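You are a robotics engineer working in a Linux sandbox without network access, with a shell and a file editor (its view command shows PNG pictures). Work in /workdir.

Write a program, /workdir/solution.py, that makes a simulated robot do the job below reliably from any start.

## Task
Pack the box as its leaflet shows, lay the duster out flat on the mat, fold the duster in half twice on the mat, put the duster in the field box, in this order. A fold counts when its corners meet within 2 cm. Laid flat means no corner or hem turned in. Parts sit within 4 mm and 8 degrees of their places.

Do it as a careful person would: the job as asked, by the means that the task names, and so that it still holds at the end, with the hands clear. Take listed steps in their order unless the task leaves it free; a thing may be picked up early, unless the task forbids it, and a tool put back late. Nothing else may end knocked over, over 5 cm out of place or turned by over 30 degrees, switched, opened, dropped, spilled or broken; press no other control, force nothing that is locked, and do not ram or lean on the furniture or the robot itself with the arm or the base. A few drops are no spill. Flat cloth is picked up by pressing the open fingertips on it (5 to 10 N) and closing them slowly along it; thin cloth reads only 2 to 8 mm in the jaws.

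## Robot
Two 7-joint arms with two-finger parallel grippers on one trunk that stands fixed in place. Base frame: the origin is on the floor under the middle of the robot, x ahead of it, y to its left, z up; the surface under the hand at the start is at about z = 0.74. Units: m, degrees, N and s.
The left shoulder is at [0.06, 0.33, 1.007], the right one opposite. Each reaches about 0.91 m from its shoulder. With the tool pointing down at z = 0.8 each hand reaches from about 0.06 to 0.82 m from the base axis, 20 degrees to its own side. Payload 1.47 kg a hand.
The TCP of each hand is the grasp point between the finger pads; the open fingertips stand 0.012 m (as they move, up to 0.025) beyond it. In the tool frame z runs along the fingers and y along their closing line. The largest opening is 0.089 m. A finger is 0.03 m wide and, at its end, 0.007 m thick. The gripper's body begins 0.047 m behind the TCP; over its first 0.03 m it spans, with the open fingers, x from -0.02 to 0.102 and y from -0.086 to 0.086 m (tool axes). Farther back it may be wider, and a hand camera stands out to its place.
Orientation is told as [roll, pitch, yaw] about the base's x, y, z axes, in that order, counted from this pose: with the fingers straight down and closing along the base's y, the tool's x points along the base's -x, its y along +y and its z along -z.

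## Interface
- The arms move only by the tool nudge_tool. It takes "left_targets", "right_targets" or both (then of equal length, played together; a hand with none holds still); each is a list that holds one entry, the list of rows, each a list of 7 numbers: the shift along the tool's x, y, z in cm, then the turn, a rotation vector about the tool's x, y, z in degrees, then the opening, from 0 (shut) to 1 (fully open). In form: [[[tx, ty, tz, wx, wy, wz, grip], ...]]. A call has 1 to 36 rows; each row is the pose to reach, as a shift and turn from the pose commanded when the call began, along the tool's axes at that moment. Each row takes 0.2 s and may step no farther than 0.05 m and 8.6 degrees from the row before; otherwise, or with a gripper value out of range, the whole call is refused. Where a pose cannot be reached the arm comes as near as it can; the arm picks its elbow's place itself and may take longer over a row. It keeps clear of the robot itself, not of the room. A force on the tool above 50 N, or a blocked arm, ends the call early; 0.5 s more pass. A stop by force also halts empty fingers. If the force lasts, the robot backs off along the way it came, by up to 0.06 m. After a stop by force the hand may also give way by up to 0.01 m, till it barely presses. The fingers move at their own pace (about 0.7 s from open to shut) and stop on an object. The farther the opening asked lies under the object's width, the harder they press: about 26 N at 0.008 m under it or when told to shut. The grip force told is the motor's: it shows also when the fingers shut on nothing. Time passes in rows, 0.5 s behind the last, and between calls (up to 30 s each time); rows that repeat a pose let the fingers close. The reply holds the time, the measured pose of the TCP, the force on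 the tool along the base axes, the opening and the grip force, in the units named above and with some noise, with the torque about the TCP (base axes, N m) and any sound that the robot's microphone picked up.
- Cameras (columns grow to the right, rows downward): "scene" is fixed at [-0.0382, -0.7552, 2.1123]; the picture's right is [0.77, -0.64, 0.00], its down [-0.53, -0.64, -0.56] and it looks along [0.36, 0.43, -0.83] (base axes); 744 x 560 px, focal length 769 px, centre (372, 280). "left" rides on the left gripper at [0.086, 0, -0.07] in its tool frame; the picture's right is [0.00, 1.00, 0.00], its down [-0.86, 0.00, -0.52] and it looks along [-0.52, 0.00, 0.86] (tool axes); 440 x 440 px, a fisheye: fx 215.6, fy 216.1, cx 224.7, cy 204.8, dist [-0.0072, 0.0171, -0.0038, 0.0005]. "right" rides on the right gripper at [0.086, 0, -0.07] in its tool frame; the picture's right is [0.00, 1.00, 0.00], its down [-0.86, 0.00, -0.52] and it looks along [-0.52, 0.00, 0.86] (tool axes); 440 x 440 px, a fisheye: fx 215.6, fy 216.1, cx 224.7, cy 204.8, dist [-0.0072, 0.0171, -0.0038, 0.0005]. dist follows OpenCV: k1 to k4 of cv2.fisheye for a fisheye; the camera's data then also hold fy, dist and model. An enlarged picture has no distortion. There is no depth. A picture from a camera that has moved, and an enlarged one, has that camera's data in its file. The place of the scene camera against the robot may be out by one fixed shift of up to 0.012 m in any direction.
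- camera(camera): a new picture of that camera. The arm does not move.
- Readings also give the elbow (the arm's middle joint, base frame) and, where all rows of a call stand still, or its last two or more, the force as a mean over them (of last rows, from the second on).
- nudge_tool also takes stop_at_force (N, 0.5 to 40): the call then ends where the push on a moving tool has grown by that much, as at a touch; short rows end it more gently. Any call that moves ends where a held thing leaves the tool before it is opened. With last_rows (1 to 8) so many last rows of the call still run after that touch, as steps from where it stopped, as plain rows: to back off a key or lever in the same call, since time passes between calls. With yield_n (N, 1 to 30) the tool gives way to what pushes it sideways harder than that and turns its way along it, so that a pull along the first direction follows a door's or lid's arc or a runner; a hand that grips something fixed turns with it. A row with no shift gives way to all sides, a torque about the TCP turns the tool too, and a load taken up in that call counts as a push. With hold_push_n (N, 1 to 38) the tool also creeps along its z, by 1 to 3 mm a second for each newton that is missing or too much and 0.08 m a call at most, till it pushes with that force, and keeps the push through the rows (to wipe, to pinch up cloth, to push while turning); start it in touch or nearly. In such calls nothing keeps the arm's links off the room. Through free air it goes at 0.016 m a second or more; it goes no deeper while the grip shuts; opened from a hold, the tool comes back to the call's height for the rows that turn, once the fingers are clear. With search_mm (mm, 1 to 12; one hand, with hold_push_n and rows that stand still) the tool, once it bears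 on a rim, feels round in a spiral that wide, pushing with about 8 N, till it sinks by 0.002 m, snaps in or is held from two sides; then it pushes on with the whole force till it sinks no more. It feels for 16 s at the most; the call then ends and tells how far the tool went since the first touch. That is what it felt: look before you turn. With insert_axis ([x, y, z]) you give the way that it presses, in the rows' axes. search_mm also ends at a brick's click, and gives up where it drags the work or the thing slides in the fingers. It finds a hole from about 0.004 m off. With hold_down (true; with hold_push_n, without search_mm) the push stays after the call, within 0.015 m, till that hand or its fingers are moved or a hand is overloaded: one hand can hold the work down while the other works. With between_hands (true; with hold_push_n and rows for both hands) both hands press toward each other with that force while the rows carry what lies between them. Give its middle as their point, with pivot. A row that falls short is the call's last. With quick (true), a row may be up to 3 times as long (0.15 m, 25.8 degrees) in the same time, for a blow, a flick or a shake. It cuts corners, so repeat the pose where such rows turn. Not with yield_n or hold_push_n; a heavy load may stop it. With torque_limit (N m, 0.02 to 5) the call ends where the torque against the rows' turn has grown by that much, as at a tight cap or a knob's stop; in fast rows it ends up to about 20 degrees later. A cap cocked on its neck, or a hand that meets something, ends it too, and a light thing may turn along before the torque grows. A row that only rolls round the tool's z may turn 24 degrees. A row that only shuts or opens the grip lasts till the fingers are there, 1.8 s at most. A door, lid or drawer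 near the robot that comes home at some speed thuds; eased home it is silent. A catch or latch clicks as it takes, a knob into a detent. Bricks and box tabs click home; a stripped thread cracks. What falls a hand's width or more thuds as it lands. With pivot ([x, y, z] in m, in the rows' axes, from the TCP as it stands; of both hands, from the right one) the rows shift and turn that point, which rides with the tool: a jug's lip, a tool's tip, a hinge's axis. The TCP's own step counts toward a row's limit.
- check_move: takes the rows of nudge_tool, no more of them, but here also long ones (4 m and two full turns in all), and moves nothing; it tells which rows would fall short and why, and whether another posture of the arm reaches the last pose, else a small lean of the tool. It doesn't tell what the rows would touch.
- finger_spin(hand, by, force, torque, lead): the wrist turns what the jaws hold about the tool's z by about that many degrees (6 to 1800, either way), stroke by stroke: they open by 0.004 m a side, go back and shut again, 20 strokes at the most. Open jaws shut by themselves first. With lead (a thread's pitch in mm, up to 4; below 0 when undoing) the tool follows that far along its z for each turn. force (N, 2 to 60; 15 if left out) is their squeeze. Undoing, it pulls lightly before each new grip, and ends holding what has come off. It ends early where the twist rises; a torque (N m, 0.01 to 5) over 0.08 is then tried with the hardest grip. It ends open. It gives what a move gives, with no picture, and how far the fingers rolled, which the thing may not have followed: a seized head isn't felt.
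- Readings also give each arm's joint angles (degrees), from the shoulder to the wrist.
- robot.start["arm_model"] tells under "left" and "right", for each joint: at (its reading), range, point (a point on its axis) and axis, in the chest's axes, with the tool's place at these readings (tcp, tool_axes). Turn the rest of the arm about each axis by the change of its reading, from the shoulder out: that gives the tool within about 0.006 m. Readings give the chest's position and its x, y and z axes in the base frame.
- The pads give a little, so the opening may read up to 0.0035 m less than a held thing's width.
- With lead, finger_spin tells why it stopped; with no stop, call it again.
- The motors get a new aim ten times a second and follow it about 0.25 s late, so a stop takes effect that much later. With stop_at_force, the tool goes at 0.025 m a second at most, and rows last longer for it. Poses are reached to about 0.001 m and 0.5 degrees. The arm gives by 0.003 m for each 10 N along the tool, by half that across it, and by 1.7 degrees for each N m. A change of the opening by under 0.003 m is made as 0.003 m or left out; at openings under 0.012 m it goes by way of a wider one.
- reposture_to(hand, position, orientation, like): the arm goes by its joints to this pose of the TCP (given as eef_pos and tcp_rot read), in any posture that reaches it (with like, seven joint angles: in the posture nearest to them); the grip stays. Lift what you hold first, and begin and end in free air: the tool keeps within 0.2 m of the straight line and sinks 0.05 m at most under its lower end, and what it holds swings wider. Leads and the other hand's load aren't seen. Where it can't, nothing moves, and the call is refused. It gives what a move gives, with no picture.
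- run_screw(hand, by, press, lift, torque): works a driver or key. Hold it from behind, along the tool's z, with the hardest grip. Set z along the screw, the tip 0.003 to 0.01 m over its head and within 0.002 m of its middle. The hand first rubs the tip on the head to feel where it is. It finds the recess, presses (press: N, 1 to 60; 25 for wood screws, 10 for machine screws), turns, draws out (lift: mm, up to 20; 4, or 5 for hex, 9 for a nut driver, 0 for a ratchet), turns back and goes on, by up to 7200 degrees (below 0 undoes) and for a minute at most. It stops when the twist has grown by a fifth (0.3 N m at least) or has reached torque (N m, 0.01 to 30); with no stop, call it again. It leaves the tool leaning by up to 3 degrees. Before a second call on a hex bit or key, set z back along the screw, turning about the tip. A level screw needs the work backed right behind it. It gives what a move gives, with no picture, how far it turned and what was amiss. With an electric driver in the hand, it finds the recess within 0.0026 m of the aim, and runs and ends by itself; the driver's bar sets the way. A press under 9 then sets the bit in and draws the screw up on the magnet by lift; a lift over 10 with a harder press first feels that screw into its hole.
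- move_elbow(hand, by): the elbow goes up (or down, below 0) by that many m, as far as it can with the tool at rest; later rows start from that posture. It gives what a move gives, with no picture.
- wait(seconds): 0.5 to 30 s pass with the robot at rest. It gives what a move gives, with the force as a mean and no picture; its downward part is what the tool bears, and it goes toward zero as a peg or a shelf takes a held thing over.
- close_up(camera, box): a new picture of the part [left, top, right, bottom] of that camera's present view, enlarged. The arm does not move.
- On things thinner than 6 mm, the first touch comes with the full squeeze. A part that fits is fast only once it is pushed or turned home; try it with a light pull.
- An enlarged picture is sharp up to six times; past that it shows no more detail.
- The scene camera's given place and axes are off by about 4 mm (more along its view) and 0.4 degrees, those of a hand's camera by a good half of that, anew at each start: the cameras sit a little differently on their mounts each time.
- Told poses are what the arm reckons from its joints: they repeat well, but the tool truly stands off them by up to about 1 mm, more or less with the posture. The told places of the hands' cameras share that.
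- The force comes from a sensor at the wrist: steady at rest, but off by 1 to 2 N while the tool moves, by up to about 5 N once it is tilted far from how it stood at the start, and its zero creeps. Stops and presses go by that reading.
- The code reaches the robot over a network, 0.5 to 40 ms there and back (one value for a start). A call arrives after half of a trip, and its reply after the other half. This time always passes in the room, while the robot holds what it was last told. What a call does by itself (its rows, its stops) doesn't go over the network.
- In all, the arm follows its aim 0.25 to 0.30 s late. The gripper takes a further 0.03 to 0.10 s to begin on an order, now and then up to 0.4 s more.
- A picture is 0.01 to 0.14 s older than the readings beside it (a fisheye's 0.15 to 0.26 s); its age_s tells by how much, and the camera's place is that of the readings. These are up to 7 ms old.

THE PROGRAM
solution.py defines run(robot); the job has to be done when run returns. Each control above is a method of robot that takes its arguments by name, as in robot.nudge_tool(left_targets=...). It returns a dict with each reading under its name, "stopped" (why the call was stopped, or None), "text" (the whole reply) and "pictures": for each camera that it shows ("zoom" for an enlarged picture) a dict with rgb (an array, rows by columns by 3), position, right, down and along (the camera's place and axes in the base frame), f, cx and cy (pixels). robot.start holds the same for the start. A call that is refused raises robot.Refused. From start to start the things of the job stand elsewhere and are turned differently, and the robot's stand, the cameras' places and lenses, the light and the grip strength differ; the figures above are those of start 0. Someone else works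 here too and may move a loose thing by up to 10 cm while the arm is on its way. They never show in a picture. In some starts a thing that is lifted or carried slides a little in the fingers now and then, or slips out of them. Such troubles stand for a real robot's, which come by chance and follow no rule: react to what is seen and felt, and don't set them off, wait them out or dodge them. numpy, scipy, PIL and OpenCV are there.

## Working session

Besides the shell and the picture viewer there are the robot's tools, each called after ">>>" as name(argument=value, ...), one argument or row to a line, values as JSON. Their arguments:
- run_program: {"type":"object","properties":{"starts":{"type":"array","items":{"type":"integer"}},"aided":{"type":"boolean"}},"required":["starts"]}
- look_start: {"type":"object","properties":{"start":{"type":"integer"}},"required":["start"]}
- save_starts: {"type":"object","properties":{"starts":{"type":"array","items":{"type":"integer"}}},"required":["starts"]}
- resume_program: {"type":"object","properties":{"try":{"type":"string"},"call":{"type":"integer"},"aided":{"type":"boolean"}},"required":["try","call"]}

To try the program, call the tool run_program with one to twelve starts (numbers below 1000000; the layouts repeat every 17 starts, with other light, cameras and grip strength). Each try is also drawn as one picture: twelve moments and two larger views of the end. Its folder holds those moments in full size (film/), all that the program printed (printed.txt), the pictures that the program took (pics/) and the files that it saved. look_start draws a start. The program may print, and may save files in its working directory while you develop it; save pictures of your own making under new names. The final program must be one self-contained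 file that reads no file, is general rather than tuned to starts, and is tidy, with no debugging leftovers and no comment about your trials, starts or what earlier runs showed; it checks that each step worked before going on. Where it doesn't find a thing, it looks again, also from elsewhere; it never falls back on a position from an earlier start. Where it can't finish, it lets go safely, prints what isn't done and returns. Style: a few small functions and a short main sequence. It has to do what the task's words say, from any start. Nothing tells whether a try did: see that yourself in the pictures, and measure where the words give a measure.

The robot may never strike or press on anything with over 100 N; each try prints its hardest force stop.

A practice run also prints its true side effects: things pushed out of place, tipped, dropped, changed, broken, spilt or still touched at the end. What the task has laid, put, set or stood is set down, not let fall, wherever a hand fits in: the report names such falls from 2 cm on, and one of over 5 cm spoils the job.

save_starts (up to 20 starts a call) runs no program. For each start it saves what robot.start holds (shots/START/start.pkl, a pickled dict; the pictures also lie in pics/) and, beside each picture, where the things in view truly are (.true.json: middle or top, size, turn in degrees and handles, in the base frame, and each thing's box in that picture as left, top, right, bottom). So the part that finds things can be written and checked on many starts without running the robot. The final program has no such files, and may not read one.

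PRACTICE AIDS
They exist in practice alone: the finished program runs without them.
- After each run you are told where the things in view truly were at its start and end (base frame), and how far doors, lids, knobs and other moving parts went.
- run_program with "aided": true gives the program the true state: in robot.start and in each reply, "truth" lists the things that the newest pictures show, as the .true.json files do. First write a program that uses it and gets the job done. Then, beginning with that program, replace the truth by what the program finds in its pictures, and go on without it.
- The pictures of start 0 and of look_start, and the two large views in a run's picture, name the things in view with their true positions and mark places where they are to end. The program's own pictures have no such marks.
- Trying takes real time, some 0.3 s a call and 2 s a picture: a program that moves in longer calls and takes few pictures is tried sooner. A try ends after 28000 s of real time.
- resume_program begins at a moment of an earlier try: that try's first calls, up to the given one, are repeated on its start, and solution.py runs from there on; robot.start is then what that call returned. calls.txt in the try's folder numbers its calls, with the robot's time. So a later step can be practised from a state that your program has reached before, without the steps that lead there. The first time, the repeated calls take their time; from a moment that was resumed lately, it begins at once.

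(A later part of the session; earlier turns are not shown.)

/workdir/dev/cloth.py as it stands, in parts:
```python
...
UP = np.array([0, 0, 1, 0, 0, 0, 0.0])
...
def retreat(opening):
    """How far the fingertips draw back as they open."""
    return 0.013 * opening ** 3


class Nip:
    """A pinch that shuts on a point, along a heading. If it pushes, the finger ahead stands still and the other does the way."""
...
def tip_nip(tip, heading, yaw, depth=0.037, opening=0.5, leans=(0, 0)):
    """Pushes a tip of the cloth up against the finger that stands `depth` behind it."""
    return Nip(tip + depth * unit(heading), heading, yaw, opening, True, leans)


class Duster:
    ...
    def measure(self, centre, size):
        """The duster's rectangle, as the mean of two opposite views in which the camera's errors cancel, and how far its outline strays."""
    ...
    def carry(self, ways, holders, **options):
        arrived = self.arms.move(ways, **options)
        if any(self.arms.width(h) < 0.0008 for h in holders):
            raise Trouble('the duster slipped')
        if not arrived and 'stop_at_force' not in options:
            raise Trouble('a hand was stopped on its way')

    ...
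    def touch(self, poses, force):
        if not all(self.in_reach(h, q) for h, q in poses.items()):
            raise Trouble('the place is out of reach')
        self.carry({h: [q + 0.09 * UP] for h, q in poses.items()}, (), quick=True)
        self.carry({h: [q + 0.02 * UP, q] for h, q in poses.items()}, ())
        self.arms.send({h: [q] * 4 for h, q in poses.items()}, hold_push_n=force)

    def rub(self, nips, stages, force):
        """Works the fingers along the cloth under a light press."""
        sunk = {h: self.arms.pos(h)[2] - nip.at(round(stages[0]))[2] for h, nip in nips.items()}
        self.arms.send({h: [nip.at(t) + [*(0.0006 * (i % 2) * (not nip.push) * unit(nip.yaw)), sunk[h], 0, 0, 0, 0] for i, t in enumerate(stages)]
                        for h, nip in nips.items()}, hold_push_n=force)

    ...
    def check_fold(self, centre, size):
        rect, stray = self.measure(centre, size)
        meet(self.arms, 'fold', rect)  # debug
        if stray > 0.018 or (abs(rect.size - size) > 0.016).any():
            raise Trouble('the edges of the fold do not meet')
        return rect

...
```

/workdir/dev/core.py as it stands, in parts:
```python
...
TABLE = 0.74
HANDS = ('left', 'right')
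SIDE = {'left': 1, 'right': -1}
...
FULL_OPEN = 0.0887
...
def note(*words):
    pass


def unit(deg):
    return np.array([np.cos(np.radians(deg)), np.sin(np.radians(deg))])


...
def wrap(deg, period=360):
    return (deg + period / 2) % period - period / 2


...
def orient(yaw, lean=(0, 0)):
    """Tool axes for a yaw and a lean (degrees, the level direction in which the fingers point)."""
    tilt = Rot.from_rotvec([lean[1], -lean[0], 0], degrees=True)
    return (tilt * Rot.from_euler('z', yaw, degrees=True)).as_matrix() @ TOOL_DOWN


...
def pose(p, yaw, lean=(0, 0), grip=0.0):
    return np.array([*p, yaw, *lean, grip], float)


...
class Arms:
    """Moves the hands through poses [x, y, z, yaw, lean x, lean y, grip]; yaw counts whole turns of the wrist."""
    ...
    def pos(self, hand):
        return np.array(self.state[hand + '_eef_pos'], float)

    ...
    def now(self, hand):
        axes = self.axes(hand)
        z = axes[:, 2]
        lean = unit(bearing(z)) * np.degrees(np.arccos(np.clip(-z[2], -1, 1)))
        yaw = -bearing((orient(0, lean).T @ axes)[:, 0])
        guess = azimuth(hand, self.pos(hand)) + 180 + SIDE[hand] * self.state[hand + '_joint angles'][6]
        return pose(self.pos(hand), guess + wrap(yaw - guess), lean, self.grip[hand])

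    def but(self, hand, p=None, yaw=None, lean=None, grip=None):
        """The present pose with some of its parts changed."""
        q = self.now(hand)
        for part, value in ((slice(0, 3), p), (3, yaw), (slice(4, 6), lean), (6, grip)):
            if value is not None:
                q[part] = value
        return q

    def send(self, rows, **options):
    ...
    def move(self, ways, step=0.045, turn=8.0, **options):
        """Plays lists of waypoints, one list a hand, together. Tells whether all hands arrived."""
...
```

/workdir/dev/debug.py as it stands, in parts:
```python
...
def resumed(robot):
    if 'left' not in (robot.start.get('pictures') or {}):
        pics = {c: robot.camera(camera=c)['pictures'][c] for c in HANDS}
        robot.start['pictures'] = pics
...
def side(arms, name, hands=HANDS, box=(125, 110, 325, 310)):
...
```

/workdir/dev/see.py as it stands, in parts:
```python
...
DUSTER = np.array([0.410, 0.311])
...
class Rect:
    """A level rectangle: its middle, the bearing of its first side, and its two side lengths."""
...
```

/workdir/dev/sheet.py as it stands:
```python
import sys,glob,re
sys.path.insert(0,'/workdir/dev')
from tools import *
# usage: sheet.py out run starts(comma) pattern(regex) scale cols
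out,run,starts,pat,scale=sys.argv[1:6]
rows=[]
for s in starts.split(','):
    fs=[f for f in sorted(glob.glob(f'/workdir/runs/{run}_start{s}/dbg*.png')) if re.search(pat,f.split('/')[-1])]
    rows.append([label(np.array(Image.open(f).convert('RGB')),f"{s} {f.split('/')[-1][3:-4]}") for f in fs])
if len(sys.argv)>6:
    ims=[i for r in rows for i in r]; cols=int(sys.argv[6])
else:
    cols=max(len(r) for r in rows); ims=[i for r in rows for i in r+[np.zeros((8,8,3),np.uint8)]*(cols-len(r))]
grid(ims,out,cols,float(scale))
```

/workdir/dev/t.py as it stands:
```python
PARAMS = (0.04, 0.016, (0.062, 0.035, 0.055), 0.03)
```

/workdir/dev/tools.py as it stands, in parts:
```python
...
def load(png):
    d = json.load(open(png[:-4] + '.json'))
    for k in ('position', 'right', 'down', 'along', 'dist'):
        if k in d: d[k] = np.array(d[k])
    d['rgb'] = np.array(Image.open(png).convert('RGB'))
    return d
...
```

```bash
cd /workdir/dev; cat see.py debug.py main_cloth.py x6.py mk.sh go.sh see1.sh
```

```text
# ---------------------------------------------------------------- seeing the duster

DUSTER = np.array([0.410, 0.311])


def yellowness(rgb):
    r, g, b = cv2.split(cv2.GaussianBlur(rgb.astype(np.float32), (0, 0), 0.8))
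    return np.where(g > 0.6 * r, (np.minimum(r, g) - b) / (r + g + b + 15), 0).astype(np.float32)


def largest(mask):
    labels, n = ndimage.label(mask)
    return ndimage.binary_fill_holes(labels == 1 + np.argmax(np.bincount(labels.ravel())[1:])) if n else mask


class Rect:
    """A level rectangle: its middle, the bearing of its first side, and its two side lengths."""

    def __init__(self, x, y, angle, length, width):
        self.centre, self.angle, self.size = np.array([x, y]), angle, np.array([length, width])
        self.axes = np.array([unit(angle), unit(angle + 90)])

    def at(self, a, b):
        """The point at these shares (-1 to 1) of the half sides."""
        return self.centre + (np.array([a, b]) * self.size / 2) @ self.axes

    def outside(self, points):
        """How far the points lie outside the rim; negative inside."""
        return (abs((points - self.centre) @ self.axes.T) - self.size / 2).max(-1)

    def corners(self):
        return np.array([self.at(a, b) for a, b in ((1, 1), (-1, 1), (-1, -1), (1, -1))])


class Outline:
    """The outline of the yellow cloth in a picture, laid on a level plan."""

    def __init__(self, pic, plan, allowed=True):
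        self.image = sample(pic, plan.points)
        self.plan = plan
        rough = largest(ndimage.binary_opening((sample(pic, plan.points, yellowness(pic['rgb'])) > 0.13) & allowed, iterations=2))
        if rough.sum() * plan.res ** 2 < 0.003:
            raise Trouble('the duster is not in sight')
        tint = self.image.astype(np.float32) @ np.float32([0.5, 0.5, -1])
        core = ndimage.binary_erosion(rough, iterations=7)
        level = cv2.GaussianBlur(tint * core, (0, 0), 10) / (cv2.GaussianBlur(np.float32(core), (0, 0), 10) + 1e-6)
        self.mask = largest(core | rough & (tint > 0.5 * level))
        self.area = self.mask.sum() * plan.res ** 2
        self.centre = plan.xy(np.argwhere(self.mask).mean(0)[::-1])
        raw = max(cv2.findContours(self.mask.astype(np.uint8), cv2.RETR_EXTERNAL, cv2.CHAIN_APPROX_NONE)[0], key=len)
        raw = ndimage.gaussian_filter1d(plan.xy(raw[:, 0]), 1.5, axis=0, mode='wrap')
        arc = np.r_[0, np.cumsum(np.linalg.norm(np.diff(raw, axis=0), axis=1))]
        self.rim = np.stack([np.interp(np.arange(0, arc[-1], 0.001), arc, raw[:, i]) for i in (0, 1)], 1)
        if cv2.contourArea(np.float32(self.rim), oriented=True) < 0:
            self.rim = self.rim[::-1]

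    def nearest(self, p):
        return self.rim[np.argmin(np.linalg.norm(self.rim - p, axis=1))]

    def tips(self, span=30, widest=135):
        """Convex bends of the outline as (point, inward bearing, angle), sharpest first."""
        ahead, behind = (np.roll(self.rim, -k, 0) - self.rim for k in (span, -span))
        first = np.degrees(np.arctan2(ahead[:, 1], ahead[:, 0]))
        angle = (np.degrees(np.arctan2(behind[:, 1], behind[:, 0])) - first) % 360
        peaks = np.flatnonzero((angle == ndimage.minimum_filter1d(angle, span + 1, mode='wrap')) & (angle < widest))
        return [(self.rim[i], first[i] + angle[i] / 2, angle[i]) for i in sorted(peaks, key=lambda i: angle[i])]

    def sides(self):
        """Pairs of tips that may end a side of the cloth, as (flaw, first tip, second tip, full length), counterclockwise."""
        tips = [(np.argmin(np.linalg.norm(self.rim - p, axis=1)), p, angle) for p, _, angle in self.tips(widest=150)]
        for (i, p, a), (j, q, b) in itertools.permutations(tips, 2):
            bow = (np.roll(self.rim, -i, 0)[:(j - i) % len(self.rim)] - p) @ unit(bearing(q - p) - 90)
            if 0.24 < dist(p, q) < 0.44 and bow.max() < 0.06:
                length = DUSTER[int(dist(p, q) < 0.335)]
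                yield abs(dist(p, q) - length) + 0.5 * bow.max() - 0.3 * bow.min() + 0.0006 * (abs(a - 92) + abs(b - 92)), p, q, length

    def fit(self, size, free=False):
        """The rectangle of this size (if free: of about this size) that the most of the outline follows."""
        rim, trials = self.rim[::4], []
        for angle in range(0, 180, 2):
            axes = np.array([unit(angle), unit(angle + 90)])
            lo, hi = np.percentile(rim @ axes.T, [4, 96], axis=0) + [size / 2, -size / 2]
            trials += [[*(np.array([a, b]) @ axes), angle, *size] for a in (lo[0], hi[0]) for b in (lo[1], hi[1])]
        start = min(trials, key=lambda t: abs(np.clip(Rect(*t).outside(rim), -0.015, 0.04)).mean())
        n = 5 if free else 3
        best = optimize.least_squares(lambda v: Rect(*v, *start[n:]).outside(rim), start[:n], loss='cauchy',
                                      f_scale=0.003, x_scale=[1, 1, 200, 1, 1][:n]).x
        return Rect(*best, *start[n:])

    def corner_gaps(self, rect):
        return np.array([dist(c, self.nearest(c)) for c in rect.corners()])
import time as _time
np.set_printoptions(precision=3, suppress=True, linewidth=250)
_T0 = _time.time()
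_LOG = open('log.txt', 'w')
def _things(r):
    t = r.get('truth')
    return [] if t is None else t['things'] if isinstance(t, dict) else t
def _find(r, name):
    return [t for t in _things(r) if t['name'] == name]
_n = [0]
def note(*w):
    if w[0] == 'sent':
        r = w[1]
        extra = [l[:150] for l in r['text'].split('\n') if not l.startswith(('time_s', 'left_', 'right_', 'chest', 'left joints allow', 'right joints allow'))]
        s = f"  [{_time.time()-_T0:.0f}s sim {r['time_s']}] {w[2]} rows " + ' | '.join(f"{h[0]} {r[h+'_eef_pos']} {r[h+'_tcp_rot']} F {r[h+'_force']} w {r[h+'_gripper_width']} e {np.round(r[h+'_elbow'],2).tolist()}" for h in HANDS) + (f'\n  NOTE {extra}' if extra else '')
    elif w[0] == 'picture':
        d = _find(w[1], 'duster')
        s = "  picture" + (f" TRUTH {d[0]['own_corners']} open {d[0]['lies_open']} top {d[0]['top_z']}" if d else '')
    else:
        s = ' '.join(str(v) for v in w)
    _LOG.write(s + '\n'); _LOG.flush()
def show(name, im):
    _n[0] += 1
    cv2.imwrite(f'dbg{_n[0]:02d}_{name}.png', im[..., ::-1] if im.ndim == 3 else im)
def resumed(robot):
    if 'left' not in (robot.start.get('pictures') or {}):
        pics = {c: robot.camera(camera=c)['pictures'][c] for c in HANDS}
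        robot.start['pictures'] = pics
def jaws(arms, h, name, r=0.045):
    A = arms.axes(h); p = arms.pos(h)
    pts = [p + A @ [0, b * r, 0.015 + c * r] for b in (-1, 1) for c in (-1, 1)]
    cam = lens(arms, h); uv = project(cam, np.array([p + A @ [0, 0, 0.015]]))[0]; k = int(r / 0.12 * 216)
    reply = arms.robot.close_up(camera=h, box=[int(np.clip(v, 0, 440)) for v in (uv[0] - k, uv[1] - k, uv[0] + k, uv[1] + k)])
    note('picture', reply)
    show(name + h[0], reply['pictures']['zoom']['rgb'])
def spot(arms, h, p, name, r=0.05):
    pic = arms.zoom(h, [[p[0] + a * r, p[1] + b * r, TABLE] for a in (-1, 1) for b in (-1, 1)])
    show(name + h[0], pic['rgb'])
def draw(o, marks=(), rect=None):
    im = o.image.copy()
    px = lambda p: tuple(int(v) for v in ((np.asarray(p[:2]) - o.plan.origin) / o.plan.res)[::-1])
    for p in marks:
        cv2.circle(im, px(p), 7, (255, 0, 0), 2)
    if rect is not None:
        for p in rect.corners():
            cv2.circle(im, px(p), 2, (0, 0, 255), -1)
    return im[::-1, ::-1]
def variant(robot, n, salt=0):
    return int(abs(np.asarray(robot.start['pictures']['scene']['position']).sum()) * 1e4 // (1 + 6 * salt)) % n
def layout(robot):
    T = {0: [0.694, 0.086], 1: [0.592, 0.066], 2: [0.619, 0.193], 3: [0.666, 0.005], 4: [0.688, 0.021], 5: [0.691, 0.079], 6: [0.652, 0.01], 7: [0.58, 0.056], 8: [0.673, 0.103], 9: [0.575, 0.004], 10: [0.607, 0.083], 11: [0.612, 0.044], 13: [0.625, 0.031], 14: [0.607, 0.072], 15: [0.614, 0.017], 16: [0.622, 0.074]}
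    c = _find(robot.start, 'duster')[0]['centre'][:2]
    return min(T, key=lambda k: dist(T[k], c))
def truth_of(arms):
    return _find(arms.robot.close_up(camera='left', box=[0, 0, 440, 440]), 'duster') or _find(arms.robot.close_up(camera='right', box=[0, 0, 440, 440]), 'duster')
def report(d, o, rect, name):
    C = sorted(rect.corners(), key=lambda c: (c[0] < rect.centre[0], c[1] < rect.centre[1]))
    show(name, draw(o, rect=rect)[40:640, 60:660])
    T = truth_of(d.arms)
    note('REPORT', name, round(d.arms.state['time_s']), 's share', round(o.area / DUSTER.prod(), 3), 'off', round(1000 * abs(rect.outside(o.rim)).max()), 'gaps', [round(1000 * dist(c, o.nearest(c))) for c in C],
         *(('true', [round(1000 * min(dist(c, t[:2]) for t in T[0]['own_corners'])) - 6 for c in C], T[0]['lies_open'], T[0]['top_z']) if T else ()))
def meet(arms, name, rect=None):
    T = truth_of(arms)
    if T:
        C = np.array(T[0]['own_corners']); D = np.linalg.norm(C[:, None] - C, axis=2) * 1000
        note('STAGE', name, round(arms.state['time_s']), 's', *(() if rect is None else (rect.size.round(3),)), 'd', sorted(int(v) for v in D[np.triu_indices(4, 1)] if v < 200), 'top', T[0]['top_z'], 'open', T[0]['lies_open'])
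        note('corners', name, C.tolist())
def side(arms, name, hands=HANDS, box=(125, 110, 325, 310)):
    ims = []
    for h in hands:
        reply = arms.robot.close_up(camera=h, box=list(box))
        ims.append(reply['pictures']['zoom']['rgb'])
    T = _find(reply, 'duster')
    note('SIDE', name, {h: arms.width(h) for h in HANDS}, T and T[0]['own_corners'])
    show(name, np.hstack(ims))


CAP = 260
def run(robot):
    arms = Arms(robot)
    mat = np.array(_find(robot.start, 'mat')[0]['top'][:2])
    d = Duster(arms, mat)
    rect = d.second_fold(d.first_fold(d.lay_flat()))
    d.stow(rect, [0.343, mat[1] - 0.445])
    meet(arms, 'stowed')


CAP = 999
def fold2(d, rect, deep, lap, raised, ldepth):
    arms = d.arms
    along = wrap(rect.angle, 180)
    strip = Rect(*rect.centre, along, *rect.size)
    u, v = strip.axes
    left = tip_nip(strip.at(-1, 1) - 0.011 * v, along, 270, ldepth)
    right = tip_nip(strip.at(-1, -1) + (lap - 0.015) * v, along, 90, deep, 0.62)
    d.touch({'left': left.at(0), 'right': right.at(0)}, 6)
    arms.send({'right': [arms.now('right')] * 2}, hold_push_n=5, hold_down=True)
    d.rub({'left': left}, np.r_[np.linspace(0.1, 1, 10), 1], 8)
    side(arms, 'pinched')
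    q = arms.now('left')
    at = lambda f, i, z: pose([*(left.point + f * u - i * v), LOW + z], q[3])
    arms.move({'left': [at(0.005, 0.005, 0.025), at(*raised)]}, step=0.015)
    side(arms, 'raised')
    d.rub({'right': right}, np.r_[np.linspace(0.15, 1, 7), 1], 3)
    side(arms, 'shut')
    ways = {}
    for h, nip in (('left', left), ('right', right)):
        across = (2 * (rect.centre - nip.point) @ u + 0.002) * u
        ways[h] = [pose([*(nip.point + t * across), LOW + z], nip.yaw) for t, z in ((0.2, 0.09), (0.5, 0.14), (0.75, 0.09), (0.95, 0.03), (1, 0.01))]
    d.carry({h: w[:2] for h, w in ways.items()}, HANDS, step=0.025)
    side(arms, 'apex')
    d.carry({h: w[2:] for h, w in ways.items()}, HANDS, step=0.025)
    side(arms, 'down')
    arms.move({h: [arms.now(h) + [*(u * t * FULL_OPEN / 2), -retreat(t), 0, 0, 0, t] for t in (0.15, 0.3, 0.45)] for h in HANDS})
    side(arms, 'opened')
    arms.move({h: [arms.now(h) + [*(u * 0.03), 0.008, 0, 0, 0, 0], arms.now(h) + [*(u * 0.05), 0.05, 0, 0, 0, 0]] for h in HANDS}, step=0.01)
    side(arms, 'off')
    return d.check_fold(strip.at(0.5, 0), DUSTER * 0.51)


def run(robot):
    resumed(robot)
    arms = Arms(robot)
    d = Duster(arms, [0.482, 0.024])
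    r = Rect(0.4405, 0.072, 20.2, 0.416, 0.157)
    d.touch({h: Nip(r.at(0.7 * SIDE[h], -0.7), 110, 200).at(1) for h in HANDS}, 4)
    arms.send({h: [arms.now(h) + [0.006 * t * (h == 'right'), -(0.08 if h == 'left' else 0.03) * t, 0, 0, 0, 0, 0] for t in np.linspace(0.2, 1, 5)] for h in HANDS}, hold_push_n=4)
    arms.move({h: [arms.now(h) + 0.1 * UP] for h in HANDS})
    r, _ = d.measure(np.array([0.45, 0.02]), DUSTER * [1, 0.51])
    fold2(d, r, *PARAMS)
cd /workdir; cat dev/core.py dev/debug.py dev/see.py dev/cloth.py dev/$1 dev/guard.py > solution.py; python3 -m py_compile solution.py
cd /workdir; echo "PARAMS = $2" > dev/t.py; cat dev/t.py dev/$1 > dev/x.py; bash dev/mk.sh x.py
cd /workdir; r=$(ls -d runs/* | tail -1); date; echo $r; grep -E "^SIDE|^TOUCH|^TRIAL|STAGE|NOTE|Error|Trouble" $r/log.txt | sed 's/np.float64//g' | cut -c1-250; b=${r##*/}; python3 dev/sheet.py tmp/m.png ${b%%_*} ${b##*start} "${1:-.}" ${2:-0.7} ${3:-3}
```

```bash
cd /workdir/dev; cat > x7.py <<'EOF'


CAP = 999
def aim(point, yaw, lean=(0, 0), grip=0.0, offset=(0, 0)):
    """The pose that puts the fingertips (or a point this far beside their middle, in tool axes) at a point."""
    return pose(np.asarray(point) - orient(yaw, lean) @ [*offset, 0.024 - retreat(grip)], yaw, lean, grip)


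def fold2(d, rect, pin, ryaw, rlean, over):
    arms = d.arms
    along = wrap(rect.angle, 180)
    strip = Rect(*rect.centre, along, *rect.size)
    L, W = strip.size
    at = lambda u, v, z=0: np.array([*(strip.at(-1, -1) + [u, v] @ strip.axes), TABLE + z])
    way = lambda deg, n=1: n * unit(along + deg)
    note('SIDE T', at(0, 0), 'K', at(0, W), 'along', along)
    G, P = np.array([0.014, W - 0.03]), np.array(pin)
    left = tip_nip(at(G[0], W)[:2], along - 90, along + 180, 0.03, 0.5)
    arms.move({'right': [aim(at(0.0, -0.08, 0.06), along + 70, way(70, 0), 0.75)]}, quick=True)
    d.touch({'left': left.at(0)}, 6)
    side(arms, 'touch')
    d.rub({'left': left}, np.r_[np.linspace(0.1, 1, 10), 1], 6)
    side(arms, 'pinched')
    b, n = unit(45), unit(135)
    foot, r = P + b * ((G - P) @ b), (G - P) @ n
    def arc(a, more=0):
        t = a / 90
        return aim(at(*(foot + n * (r + more) * np.cos(np.radians(a))), (r + more) * np.sin(np.radians(a)) + 0.004), along + 180 + 45 * min(t, 1), way(-90 - 45 * min(t, 1), min(40, 60 * t)))
    arms.move({'left': [arc(15, -0.004), arc(30, -0.004), arc(50, -0.004)]}, step=0.02)
    side(arms, 'half')
    pinq = lambda g, z=0.004: aim(at(*P, z), along + ryaw, way(ryaw, rlean), g, (0.015, -g * FULL_OPEN / 2))
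    arms.move({'right': [pinq(0.75, 0.05), pinq(0.75, 0.006)]}, step=0.03)
    arms.send({'right': [pinq(0.75, 0.006)] * 4}, hold_push_n=5, hold_down=True)
    side(arms, 'pinned')
    arms.move({'left': [arc(70, -0.004), arc(90, -0.004), arc(over, -0.004)]}, step=0.02)
    side(arms, 'raised')
    arms.move({'left': [arc(over, 0.015)]}, step=0.003, stop_at_force=2.0)
    side(arms, 'taut')
    sunk = np.r_[arms.pos('right') - pinq(0.75)[:3], 0, 0, 0, 0]
    arms.send({'right': [pinq(g) + sunk for g in np.r_[np.linspace(0.65, 0, 7), 0]]}, hold_push_n=3)
    side(arms, 'shut')
    R = P + [0.002, 0.015]
    rq = lambda u, z, back, out: aim(at(u, R[1], z), along + 90, way(180, back) + way(90, out))
    lq = lambda u, z, yaw, lean: aim(at(u, G[1] - 0.004, z), along + yaw, way(-90, lean))
    d.carry({'left': [lq(0.10, 0.12, 245, 45), lq(L / 2, 0.16, 270, 45)], 'right': [rq(0.10, 0.085, -10, 15), rq(L / 2, 0.14, 0, 10)]}, HANDS, step=0.02)
    side(arms, 'apex')
    d.carry({'left': [lq(L - 0.1, 0.11, 295, 40), lq(L - 0.04, 0.045, 310, 35), lq(L - G[0], 0.014, 315, 28)],
             'right': [rq(L - 0.12, 0.10, 10, 10), rq(L - 0.06, 0.04, 15, 8), rq(L - R[0], 0.012, 20, 5)]}, HANDS, step=0.02)
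    side(arms, 'down')
    arms.move({h: [arms.but(h, grip=0.17)] for h in HANDS})
    side(arms, 'opened')
    arms.move({h: [arms.now(h) + [*way(a, k), z, 0, 0, 0, 0] for k, z in ((0.012, 0.012), (0.04, 0.05))] for h, a in (('left', 90), ('right', 0))}, step=0.012)
    side(arms, 'off')
    return d.check_fold(strip.at(0.5, 0), DUSTER * 0.51)


def run(robot):
    resumed(robot)
    arms = Arms(robot)
    d = Duster(arms, [0.482, 0.024])
    r = Rect(0.4405, 0.072, 20.2, 0.416, 0.157)
    d.touch({h: Nip(r.at(0.7 * SIDE[h], -0.7), 110, 200).at(1) for h in HANDS}, 4)
    arms.send({h: [arms.now(h) + [0.006 * t * (h == 'right'), -(0.08 if h == 'left' else 0.03) * t, 0, 0, 0, 0, 0] for t in np.linspace(0.2, 1, 5)] for h in HANDS}, hold_push_n=4)
    arms.move({h: [arms.now(h) + 0.1 * UP] for h in HANDS})
    r, _ = d.measure(np.array([0.45, 0.02]), DUSTER * [1, 0.51])
    fold2(d, r, *PARAMS)
EOF
bash go.sh x7.py "((0.032, 0.012), 62, 25, 100)"; cat guard.py; cat fake.py | head -60; cat ../runs/030_start4/calls.txt | sed -n 80,100p | cut -c1-150
```

```text
_run = run
def run(robot):
    try:
        _run(robot)
    except Exception:
        import traceback
        note(traceback.format_exc())
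        print('EXC', traceback.format_exc().strip().split('\n')[-1][:100])
"""Kinematic stand-in: catches syntax/logic errors and step limits before a slow run."""
import sys, pickle, json, os, numpy as np
from scipy.spatial.transform import Rotation as Rot
R0=np.diag([-1.,1,-1])
class Refused(Exception): pass
class Fake:
    Refused=Refused
    def __init__(s, n=15):
        s.start=pickle.load(open(f'/workdir/shots/{n}/start.pkl','rb'))
        s.start['truth']=json.load(open(f'/workdir/shots/{n}/pics/000_scene.true.json'))['things']
        s.st=dict(s.start); s.t=0; s.calls=0
    def nudge_tool(s, left_targets=None, right_targets=None, **kw):
        st=dict(s.st); k=3 if kw.get('quick') else 1; n=0
        assert not (left_targets and right_targets) or len(left_targets[0])==len(right_targets[0])
        for h,t in (('left',left_targets),('right',right_targets)):
            if t is None: continue
            rows=np.array(t[0]); assert 1<=len(rows)<=36, len(rows); n=len(rows)
            p0=np.array(st[h+'_eef_pos']); A=Rot.from_euler('xyz',st[h+'_tcp_rot'],degrees=True).as_matrix()@R0
            pp,RR=p0,A; q=list(st[h+'_joint angles']); sg=1 if h=='left' else -1
            sh=np.array([0.06,0.33*sg,1.007])
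            for r in rows:
                p=p0+A@r[:3]/100; R=A@Rot.from_rotvec(r[3:6],degrees=True).as_matrix()
                rv=Rot.from_matrix(RR.T@R).as_rotvec(degrees=True)
                assert np.linalg.norm(p-pp)<=0.05*k and np.linalg.norm(rv)<=8.6*k, (np.linalg.norm(p-pp),rv)
                az=lambda p: np.degrees(np.arctan2(p[1]-sh[1],p[0]-sh[0]))
                q[6]+=sg*(-rv[2]-(az(p)-az(pp)))
                z=R[:,2]; w=p-0.247*z-sh; span=np.hypot(w@z,np.linalg.norm(w-(w@z)*z)-0.076)
                if span>0.642: print('REACH',h,p.round(3),round(span,3))
                if abs(q[6])>176: print('Q7',h,p.round(3),round(q[6]))
                assert 0<=r[6]<=1
                pp,RR=p,R
            st[h+'_eef_pos']=pp.round(4).tolist(); st[h+'_tcp_rot']=Rot.from_matrix(RR@R0).as_euler('xyz',degrees=True).round(1).tolist()
            st[h+'_gripper_width']=max(0.003,rows[-1,6]*0.0887); st[h+'_joint angles']=q
        s.t+=0.2*n+0.5; st['time_s']=round(s.t,1); s.st=st; s.calls+=1
        return st
    def render(s, cam, **kw):
        sys.path.insert(0,'/workdir/dev')
        st=dict(s.st); A=Rot.from_euler('xyz',st[cam+'_tcp_rot'],degrees=True).as_matrix()@R0 if cam!='scene' else None
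        pic=dict(position=np.array([0.47,0.05,1.5]),right=np.array([0,-1.,0]),down=np.array([-1.,0,0]),along=np.array([0,0,-1.]),f=500,cx=220,cy=220)
        import cv2
        im=np.full((440,440,3),100,np.uint8); cv2.fillPoly(im,[np.array([[90,120],[350,120],[350,320],[90,320]])],(160,130,40)); pic['rgb']=im
        return {'truth':[dict(name='duster',own_corners=[[.67,-.01,.74],[.67,-.01,.74],[.27,-.01,.74],[.27,-.01,.74]],lies_open=1,top_z=.75)],'pictures':{cam:pic,'zoom':pic},'text':'','stopped':None}
    def camera(s,camera): return s.render(camera)
    def close_up(s,camera,box): return s.render(camera)
    def wait(s,seconds): return s.st
if __name__=='__main__':
    os.makedirs('/workdir/tmp/fake',exist_ok=True); os.chdir('/workdir/tmp/fake')
    g={}; exec(compile(open('/workdir/solution.py').read(),'solution.py','exec'),g)
    f=Fake(int(sys.argv[1]) if len(sys.argv)>1 else 15); g['run'](f); print('sim',f.t,'calls',f.calls)
80 155.8 s nudge_tool
81 155.8 s close_up
82 158.3 s nudge_tool
83 159.0 s nudge_tool
84 159.0 s camera
85 159.1 s camera
86 161.6 s nudge_tool
87 162.9 s nudge_tool
88 164.3 s nudge_tool
89 165.9 s nudge_tool
90 167.8 s nudge_tool
91 170.3 s nudge_tool
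92 170.3 s close_up
93 172.8 s nudge_tool
94 173.6 s nudge_tool
95 173.6 s close_up
96 175.9 s nudge_tool
97 177.0 s nudge_tool
98 178.3 s nudge_tool
99 179.7 s nudge_tool
100 180.6 s nudge_tool
```

>>> resume_program(
  try="020_start4",
  call=83,
  aided=true,
)

```text
start 4: the program ran to its end; ended at 201 s after 41 calls; force stops 0; side effects: pit cloth is still touched; picture: runs/031_start4/film.png
truly, at the start (base frame, m): flight pack middle [0.573, -0.399, 0.795], turned -76.0 degrees; flight pack middle [0.629, -0.392, 0.795], turned -90.0 degrees; glue bottle middle [0.649, -0.498, 0.791], turned 60.0 degrees; propeller tube middle [0.657, -0.307, 0.807], turned -171.0 degrees; cell checker middle [0.582, -0.488, 0.778], turned 131.0 degrees; duster middle [0.688, 0.021, 0.763], its own corners [[0.624, 0.107, 0.741], [0.597, 0.017, 0.748], [0.799, -0.068, 0.741], [0.64, 0.078, 0.784]], 18% lying open; mat top [0.482, 0.024, 0.74], turned -90.0 degrees; field box top [0.343, -0.421, 0.746], turned -90.0 degrees; field box middle [0.375, -0.421, 0.763], turned -90.0 degrees; field box leaflet middle [0.861, -0.318, 0.873], turned -95.0 degrees; teal t-shirt middle [0.881, 0.114, 0.779], its own corners (two of the hem, then the upper outer ends) [[0.8, 0.119, 0.746], [0.876, 0.137, 0.745], [0.897, 0.015, 0.745], [0.82, 0.187, 0.747]], the middle of its top edge [0.973, 0.061, 0.746], 17% lying open; laundry tub middle [0.872, 0.104, 0.782], turned -90.0 degrees; folded teal t-shirt middle [0.378, 0.461, 0.771], turned -89.0 degrees; folded teal t-shirt middle [0.376, 0.453, 0.75], turned -91.0 degrees
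truly, at the end (base frame, m): flight pack middle [0.629, -0.392, 0.795], turned -90.0 degrees; propeller tube middle [0.657, -0.307, 0.807], turned -171.0 degrees; duster middle [0.55, 0.035, 0.746], its own corners [[0.666, -0.016, 0.741], [0.663, -0.02, 0.743], [0.639, -0.042, 0.758], [0.582, -0.003, 0.774]], 27% lying open; mat top [0.482, 0.024, 0.74], turned -90.0 degrees; laundry tub middle [0.872, 0.104, 0.782], turned -90.0 degrees; teal t-shirt middle [0.881, 0.114, 0.779], its own corners (two of the hem, then the upper outer ends) [[0.8, 0.119, 0.746], [0.876, 0.137, 0.745], [0.897, 0.015, 0.745], [0.82, 0.187, 0.747]], the middle of its top edge [0.973, 0.061, 0.746], 17% lying open; field box leaflet middle [0.861, -0.318, 0.873], turned -95.0 degrees; folded teal t-shirt middle [0.376, 0.453, 0.75], turned -91.0 degrees; folded teal t-shirt middle [0.378, 0.461, 0.771], turned -89.0 degrees
EXC <run_path>.Trouble: a hand was stopped on its way
```

```bash
cd /workdir; bash dev/see1.sh . 0.6 3
```

```text
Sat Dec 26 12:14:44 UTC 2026
runs/031_start4
SIDE T [ 0.267 -0.094  0.74 ] K [0.238 0.061 0.74 ] along 10.726476489207656
SIDE touch {'left': 0.0452, 'right': 0.0672} [[0.665, -0.015, 0.741], [0.661, -0.02, 0.744], [0.275, -0.098, 0.745], [0.281, -0.091, 0.741]]
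SIDE pinched {'left': 0.0032, 'right': 0.0672} [[0.665, -0.015, 0.741], [0.661, -0.02, 0.744], [0.271, -0.097, 0.745], [0.277, -0.09, 0.741]]
SIDE half {'left': 0.0027, 'right': 0.0672} [[0.665, -0.015, 0.741], [0.661, -0.02, 0.744], [0.271, -0.098, 0.745], [0.277, -0.091, 0.741]]
  NOTE ["right hand out of reach, approached as far as the arm can: row 4 (row 4: the arm would meet the robot's body; short by 0.004 m and 1.0 degrees)"]
  NOTE ["right hand out of reach, approached as far as the arm can: row 1 (row 1: the arm can't take that pose from this posture; short by 0.034 m and 1.0 degr"]
SIDE pinned {'left': 0.0027, 'right': 0.0672} [[0.665, -0.015, 0.741], [0.661, -0.02, 0.744], [0.271, -0.098, 0.745], [0.277, -0.091, 0.741]]
SIDE raised {'left': 0.0027, 'right': 0.0672} [[0.665, -0.015, 0.741], [0.661, -0.02, 0.744], [0.278, -0.101, 0.752], [0.276, -0.089, 0.741]]
  NOTE ['stops so far: 1', "stopped in row 1 (right hand): the arm was blocked (arm near the robot's body); the commanded pose is now the measured one"]
SIDE taut {'left': 0.0027, 'right': 0.0672} [[0.665, -0.015, 0.741], [0.661, -0.02, 0.744], [0.278, -0.101, 0.753], [0.276, -0.089, 0.741]]
  NOTE ['stops so far: 1']
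SIDE shut {'left': 0.0027, 'right': 0.0027} [[0.665, -0.015, 0.741], [0.661, -0.02, 0.744], [0.275, -0.099, 0.751], [0.276, -0.083, 0.746]]
  NOTE ['stops so far: 1']
SIDE apex {'left': 0.0027, 'right': 0.0027} [[0.665, -0.015, 0.741], [0.661, -0.02, 0.744], [0.475, -0.078, 0.862], [0.459, -0.066, 0.838]]
  NOTE ['right hand out of reach, approached as far as the arm can: row 13 (row 13: the arm is stretched; short by 0.015 m and 2.0 degrees)', 'stops so far: 1']
    raise Trouble('a hand was stopped on its way')
<run_path>.Trouble: a hand was stopped on its way
```

View /workdir/tmp/m.png

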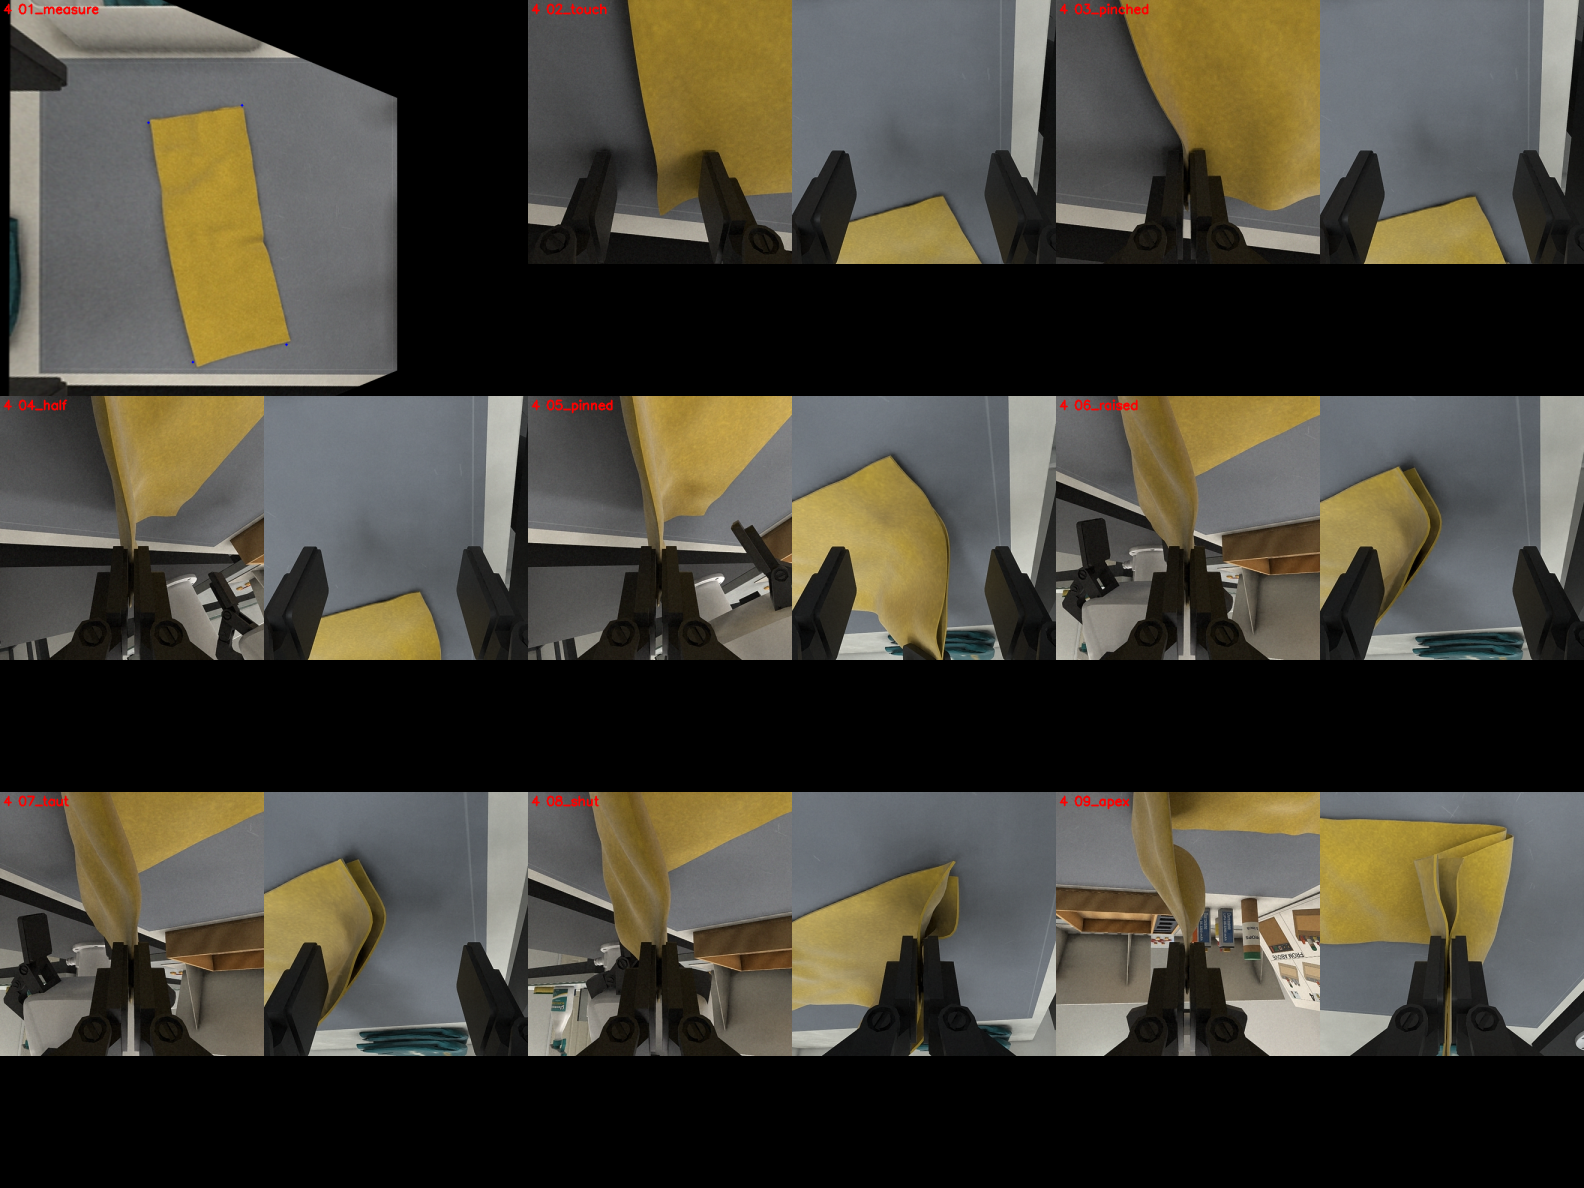

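```bash
cd /workdir; grep -E "rows|^SIDE" runs/031_start4/log.txt | cut -c1-260 | tail -32; python3 - <<'EOF'
import pickle
s=pickle.load(open('/workdir/shots/4/start.pkl','rb'))
import json
print(json.dumps(s['arm_model']['right'])[:1800])
EOF
```

```text
  [6s sim 161.6] 6 rows l [0.595, 0.0702, 0.8583] [0.0, 0.0, -159.9] F [0.0, 0.0, -0.1] w 0.0 e [0.29, 0.34, 1.2] | r [0.3225, -0.0298, 0.8558] [0.2, 0.0, -159.8] F [-0.2, -0.3, 0.3] w 0.0 e [0.1, -0.32, 1.3]
  [12s sim 163.6] 3 rows l [0.597, 0.0713, 0.7669] [0.1, 0.0, -159.9] F [-0.4, -0.4, 1.1] w 0.0 e [0.32, 0.35, 1.16] | r [0.3224, -0.0299, 0.7678] [0.2, 0.0, -159.9] F [0.0, -0.2, 0.9] w 0.0 e [0.08, -0.22, 1.28]
  [18s sim 164.9] 4 rows l [0.5969, 0.071, 0.7665] [0.0, 0.1, -159.8] F [-0.4, 0.7, 3.6] w 0.0 e [0.32, 0.35, 1.16] | r [0.3226, -0.0299, 0.7672] [-0.3, -0.3, -160.4] F [-0.9, -1.1, 4.1] w 0.0 e [0.08, -0.21, 1.28]
  [27s sim 166.5] 5 rows l [0.5965, -0.0081, 0.7666] [-0.1, 0.1, -160.2] F [-0.6, 1.0, 3.6] w 0.0 e [0.33, 0.31, 1.12] | r [0.3291, -0.0591, 0.7673] [-0.4, -0.2, -160.4] F [-0.1, 0.9, 3.4] w 0.0 e [0.09, -0.23, 1.29]
  [34s sim 168.4] 3 rows l [0.5961, -0.0091, 0.863] [0.0, 0.1, -160.2] F [-0.1, -0.2, 0.0] w 0.0 e [0.32, 0.31, 1.15] | r [0.329, -0.06, 0.8655] [-0.2, -0.3, -160.4] F [0.1, -0.4, 0.5] w 0.0 e [0.11, -0.36, 1.3]
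  [39s sim 170.8] 4 rows l [0.4505, 0.06, 1.1067] [-0.1, 0.3, -89.9] F [-0.4, 0.0, 0.1] w 0.0888 e [0.12, 0.33, 1.3] | r [0.4208, -0.3555, 1.0194] [-0.2, 0.0, -179.7] F [-0.1, -0.4, 0.6] w 0.0884 e [0.03, -0.52, 1.24]
  [44s sim 173.3] 9 rows l [0.4495, -0.0119, 1.1058] [0.0, 0.1, 107.7] F [-0.3, -0.3, -0.2] w 0.0888 e [0.26, 0.34, 1.23] | r [0.4199, -0.3556, 1.0197] [-0.1, 0.1, 179.9] F [-0.1, -0.3, 0.6] w 0.0884 e [0.02, -0.52, 1.24]
  [45s sim 174.2] 1 rows l [0.4504, -0.0205, 1.1046] [0.1, 0.2, 90.0] F [-0.1, 0.1, 0.0] w 0.0888 e [0.27, 0.34, 1.21] | r [0.4204, -0.3556, 1.0208] [-0.1, 0.1, 179.9] F [0.2, -0.2, 0.5] w 0.0884 e [0.02, -0.52, 1.24]
SIDE T [ 0.267 -0.094  0.74 ] K [0.238 0.061 0.74 ] along 10.726476489207656
  [49s sim 176.3] 6 rows l [0.4503, -0.0203, 1.1047] [0.1, 0.1, 90.2] F [-0.1, -0.2, 0.0] w 0.0888 e [0.27, 0.34, 1.22] | r [0.2809, -0.174, 0.8171] [0.1, 0.6, 80.8] F [-0.1, -0.5, 0.4] w 0.0672 e [0.04, -0.41, 1.29]
  [52s sim 178.1] 6 rows l [0.2531, 0.0572, 0.8544] [0.2, 0.1, -169.1] F [-0.4, -0.1, 0.1] w 0.0448 e [0.18, 0.44, 1.26] | r [0.2813, -0.1739, 0.8173] [0.1, 0.4, 80.9] F [-0.2, -0.5, 0.4] w 0.0672 e [0.04, -0.41, 1.29]
  [56s sim 179.3] 3 rows l [0.2532, 0.0561, 0.7666] [-0.5, -0.2, -169.4] F [0.3, 0.2, 1.4] w 0.0448 e [0.19, 0.36, 1.27] | r [0.2813, -0.1739, 0.8174] [0.1, 0.4, 80.9] F [-0.3, -0.4, 0.3] w 0.0672 e [0.04, -0.41, 1.29]
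  [62s sim 180.6] 4 rows l [0.2538, 0.0548, 0.7651] [0.4, 0.1, -169.6] F [-1.4, -0.7, 6.1] w 0.0452 e [0.19, 0.36, 1.28] | r [0.2812, -0.1739, 0.8174] [0.1, 0.4, 80.9] F [-0.2, -0.4, 0.4] w 0.0672 e [0.04, -0.41, 1.29]
SIDE touch {'left': 0.0452, 'right': 0.0672} [[0.665, -0.015, 0.741], [0.661, -0.02, 0.744], [0.275, -0.098, 0.745], [0.281, -0.091, 0.741]]
  [80s sim 183.4] 11 rows l [0.2573, 0.0366, 0.7672] [-0.2, 0.4, -169.1] F [-0.5, 1.5, 4.3] w 0.0032 e [0.2, 0.34, 1.27] | r [0.2812, -0.1738, 0.8174] [0.1, 0.4, 80.9] F [-0.2, -0.3, 0.4] w 0.0672 e [0.04, -0.41, 1.29]
SIDE pinched {'left': 0.0032, 'right': 0.0672} [[0.665, -0.015, 0.741], [0.661, -0.02, 0.744], [0.271, -0.097, 0.745], [0.277, -0.09, 0.741]]
  [93s sim 185.5] 7 rows l [0.2913, 0.0267, 0.8318] [23.1, -25.5, -149.3] F [-0.2, -0.1, -0.1] w 0.0027 e [0.2, 0.49, 1.21] | r [0.2812, -0.1739, 0.8174] [0.1, 0.4, 80.9] F [-0.1, -0.3, 0.6] w 0.0672 e [0.04, -0.41, 1.29]
SIDE half {'left': 0.0027, 'right': 0.0672} [[0.665, -0.015, 0.741], [0.661, -0.02, 0.744], [0.271, -0.098, 0.745], [0.277, -0.091, 0.741]]
  [106s sim 187.7] 6 rows l [0.2903, 0.0267, 0.8318] [22.8, -25.2, -149.2] F [-0.1, 0.2, 0.0] w 0.0027 e [0.2, 0.49, 1.21] | r [0.2666, -0.0652, 0.8137] [-0.5, -24.2, 73.1] F [-0.4, -0.4, 0.6] w 0.0672 e [0.09, -0.39, 1.3]
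  [115s sim 189.5] 4 rows l [0.2907, 0.0269, 0.8316] [22.8, -25.2, -149.2] F [-0.1, 0.1, 0.0] w 0.0027 e [0.2, 0.49, 1.21] | r [0.267, -0.0638, 0.8017] [0.1, -24.4, 72.9] F [-0.4, -0.4, 0.8] w 0.0672 e [0.1, -0.36, 1.3]
SIDE pinned {'left': 0.0027, 'right': 0.0672} [[0.665, -0.015, 0.741], [0.661, -0.02, 0.744], [0.271, -0.098, 0.745], [0.277, -0.091, 0.741]]
  [126s sim 191.1] 5 rows l [0.3574, -0.0154, 0.8516] [-0.2, -39.8, -124.2] F [0.4, 0.1, 0.0] w 0.0027 e [0.27, 0.47, 1.17] | r [0.2671, -0.0618, 0.7981] [0.1, -24.4, 72.9] F [-0.3, -0.5, 0.7] w 0.0672 e [0.11, -0.35, 1.3]
SIDE raised {'left': 0.0027, 'right': 0.0672} [[0.665, -0.015, 0.741], [0.661, -0.02, 0.744], [0.278, -0.101, 0.752], [0.276, -0.089, 0.741]]
  [132s sim 191.8] 7 rows l [0.3574, -0.0154, 0.8519] [0.0, -39.8, -124.3] F [0.0, 0.2, 0.0] w 0.0027 e [0.27, 0.47, 1.17] | r [0.2683, -0.059, 0.7979] [0.0, -24.6, 73.0] F [-0.2, -0.6, 0.5] w 0.0672 e [0.11, -0.35, 1.3]
SIDE taut {'left': 0.0027, 'right': 0.0672} [[0.665, -0.015, 0.741], [0.661, -0.02, 0.744], [0.278, -0.101, 0.753], [0.276, -0.089, 0.741]]
  [148s sim 194.3] 8 rows l [0.3574, -0.0154, 0.8519] [0.0, -39.8, -124.3] F [0.0, 0.2, 0.0] w 0.0027 e [0.27, 0.47, 1.17] | r [0.2993, -0.0727, 0.7998] [-0.3, -25.0, 72.8] F [-0.3, -0.4, 0.4] w 0.0027 e [0.11, -0.35, 1.3]
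SIDE shut {'left': 0.0027, 'right': 0.0027} [[0.665, -0.015, 0.741], [0.661, -0.02, 0.744], [0.275, -0.099, 0.751], [0.276, -0.083, 0.746]]
  [170s sim 197.5] 13 rows l [0.4405, 0.0823, 0.9171] [-0.1, -45.1, -79.5] F [0.1, -0.4, -0.3] w 0.0027 e [0.15, 0.52, 1.21] | r [0.4621, -0.0334, 0.9024] [-0.1, -10.0, 100.4] F [0.0, 0.4, 0.3] w 0.0027 e [0.12, -0.26, 1.29]
SIDE apex {'left': 0.0027, 'right': 0.0027} [[0.665, -0.015, 0.741], [0.661, -0.02, 0.744], [0.475, -0.078, 0.862], [0.459, -0.066, 0.838]]
  [193s sim 200.7] 13 rows l [0.6258, 0.1094, 0.7755] [-21.0, -19.3, -30.8] F [-2.5, -5.1, 1.0] w 0.0044 e [0.29, 0.4, 1.18] | r [0.6244, 0.0014, 0.7841] [18.4, -6.1, 99.9] F [2.1, 5.2, -1.1] w 0.0032 e [0.32, -0.2, 1.02]
{"at": [-54.33, -6.19, 40.23, 114.81, 4.26, 69.97, 164.3], "range": [[-175.0, 175.0], [-116.0, 118.0], [-175.0, 175.0], [-3.0, 181.0], [-175.0, 175.0], [-95.0, 178.0], [-175.0, 175.0]], "point": [[0.06, -0.33, 0.0], [0.06, -0.33, 0.0], [0.0416, -0.3043, 0.2913], [0.0924, -0.3169, 0.2956], [0.4291, -0.4058, 0.251], [0.4291, -0.4058, 0.251], [0.5023, -0.4264, 0.154]], "axis": [[0.0, 0.0, 1.0], [0.8124, 0.5831, 0.0], [-0.0629, 0.0876, 0.9942], [0.2458, 0.9668, -0.0697], [0.9044, -0.2546, -0.3424], [0.271, 0.9626, 0.0001], [0.0001, 0.0, -1.0]], "slides": [false, false, false, false, false, false, false], "tcp": [0.5023, -0.4264, 0.0042], "tool_axes": [[-1.0, 0.0004, -0.0001], [0.0004, 1.0, 0.0], [0.0001, 0.0, -1.0]]}
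```

```bash
cd /workdir/dev; python3 - <<'EOF'
s=open('x7.py').read()
s=s.replace("""    arms.move({'left': [arc(70, -0.004), arc(90, -0.004), arc(over, -0.004)]}, step=0.02)
    side(arms, 'raised')
    arms.move({'left': [arc(over, 0.015)]}, step=0.003, stop_at_force=2.0)
    side(arms, 'taut')
""","""    arms.move({'left': [arc(70, -0.002), arc(90, 0), arc(over, 0)]}, step=0.02)
    side(arms, 'raised')
""")
s=s.replace("R = P + [0.002, 0.015]","R = P + 0.015 * unit(ryaw)")
s=s.replace("rq = lambda u, z, back, out: aim(at(u, R[1], z), along + 90, way(180, back) + way(90, out))","rq = lambda u, z, yaw, out: aim(at(u, R[1], z), along + yaw, way(yaw, out))")
s=s.replace("rq(0.10, 0.085, -10, 15), rq(L / 2, 0.14, 0, 10)","rq(0.10, 0.08, 70, 5), rq(L / 2, 0.135, 90, 0)")
s=s.replace("rq(L - 0.12, 0.10, 10, 10), rq(L - 0.06, 0.04, 15, 8), rq(L - R[0], 0.012, 20, 5)","rq(L - 0.12, 0.09, 105, 0), rq(L - 0.06, 0.035, 115, 0), rq(L - R[0], 0.01, 180 - ryaw, 0)")
s=s.replace("    side(arms, 'touch')\n","").replace("    side(arms, 'half')\n","")
open('x7.py','w').write(s)
s=open('debug.py').read()
s=s.replace("""e {np.round(r[h+'_elbow'],2).tolist()}\"""","""e {np.round(r[h+'_elbow'],2).tolist()} q7 {r[h+'_joint angles'][6]:.0f}\"""")
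open('debug.py','w').write(s)
EOF
bash go.sh x7.py "((0.03, 0.008), 58, 8, 100)"
```

```text
(no output)
```

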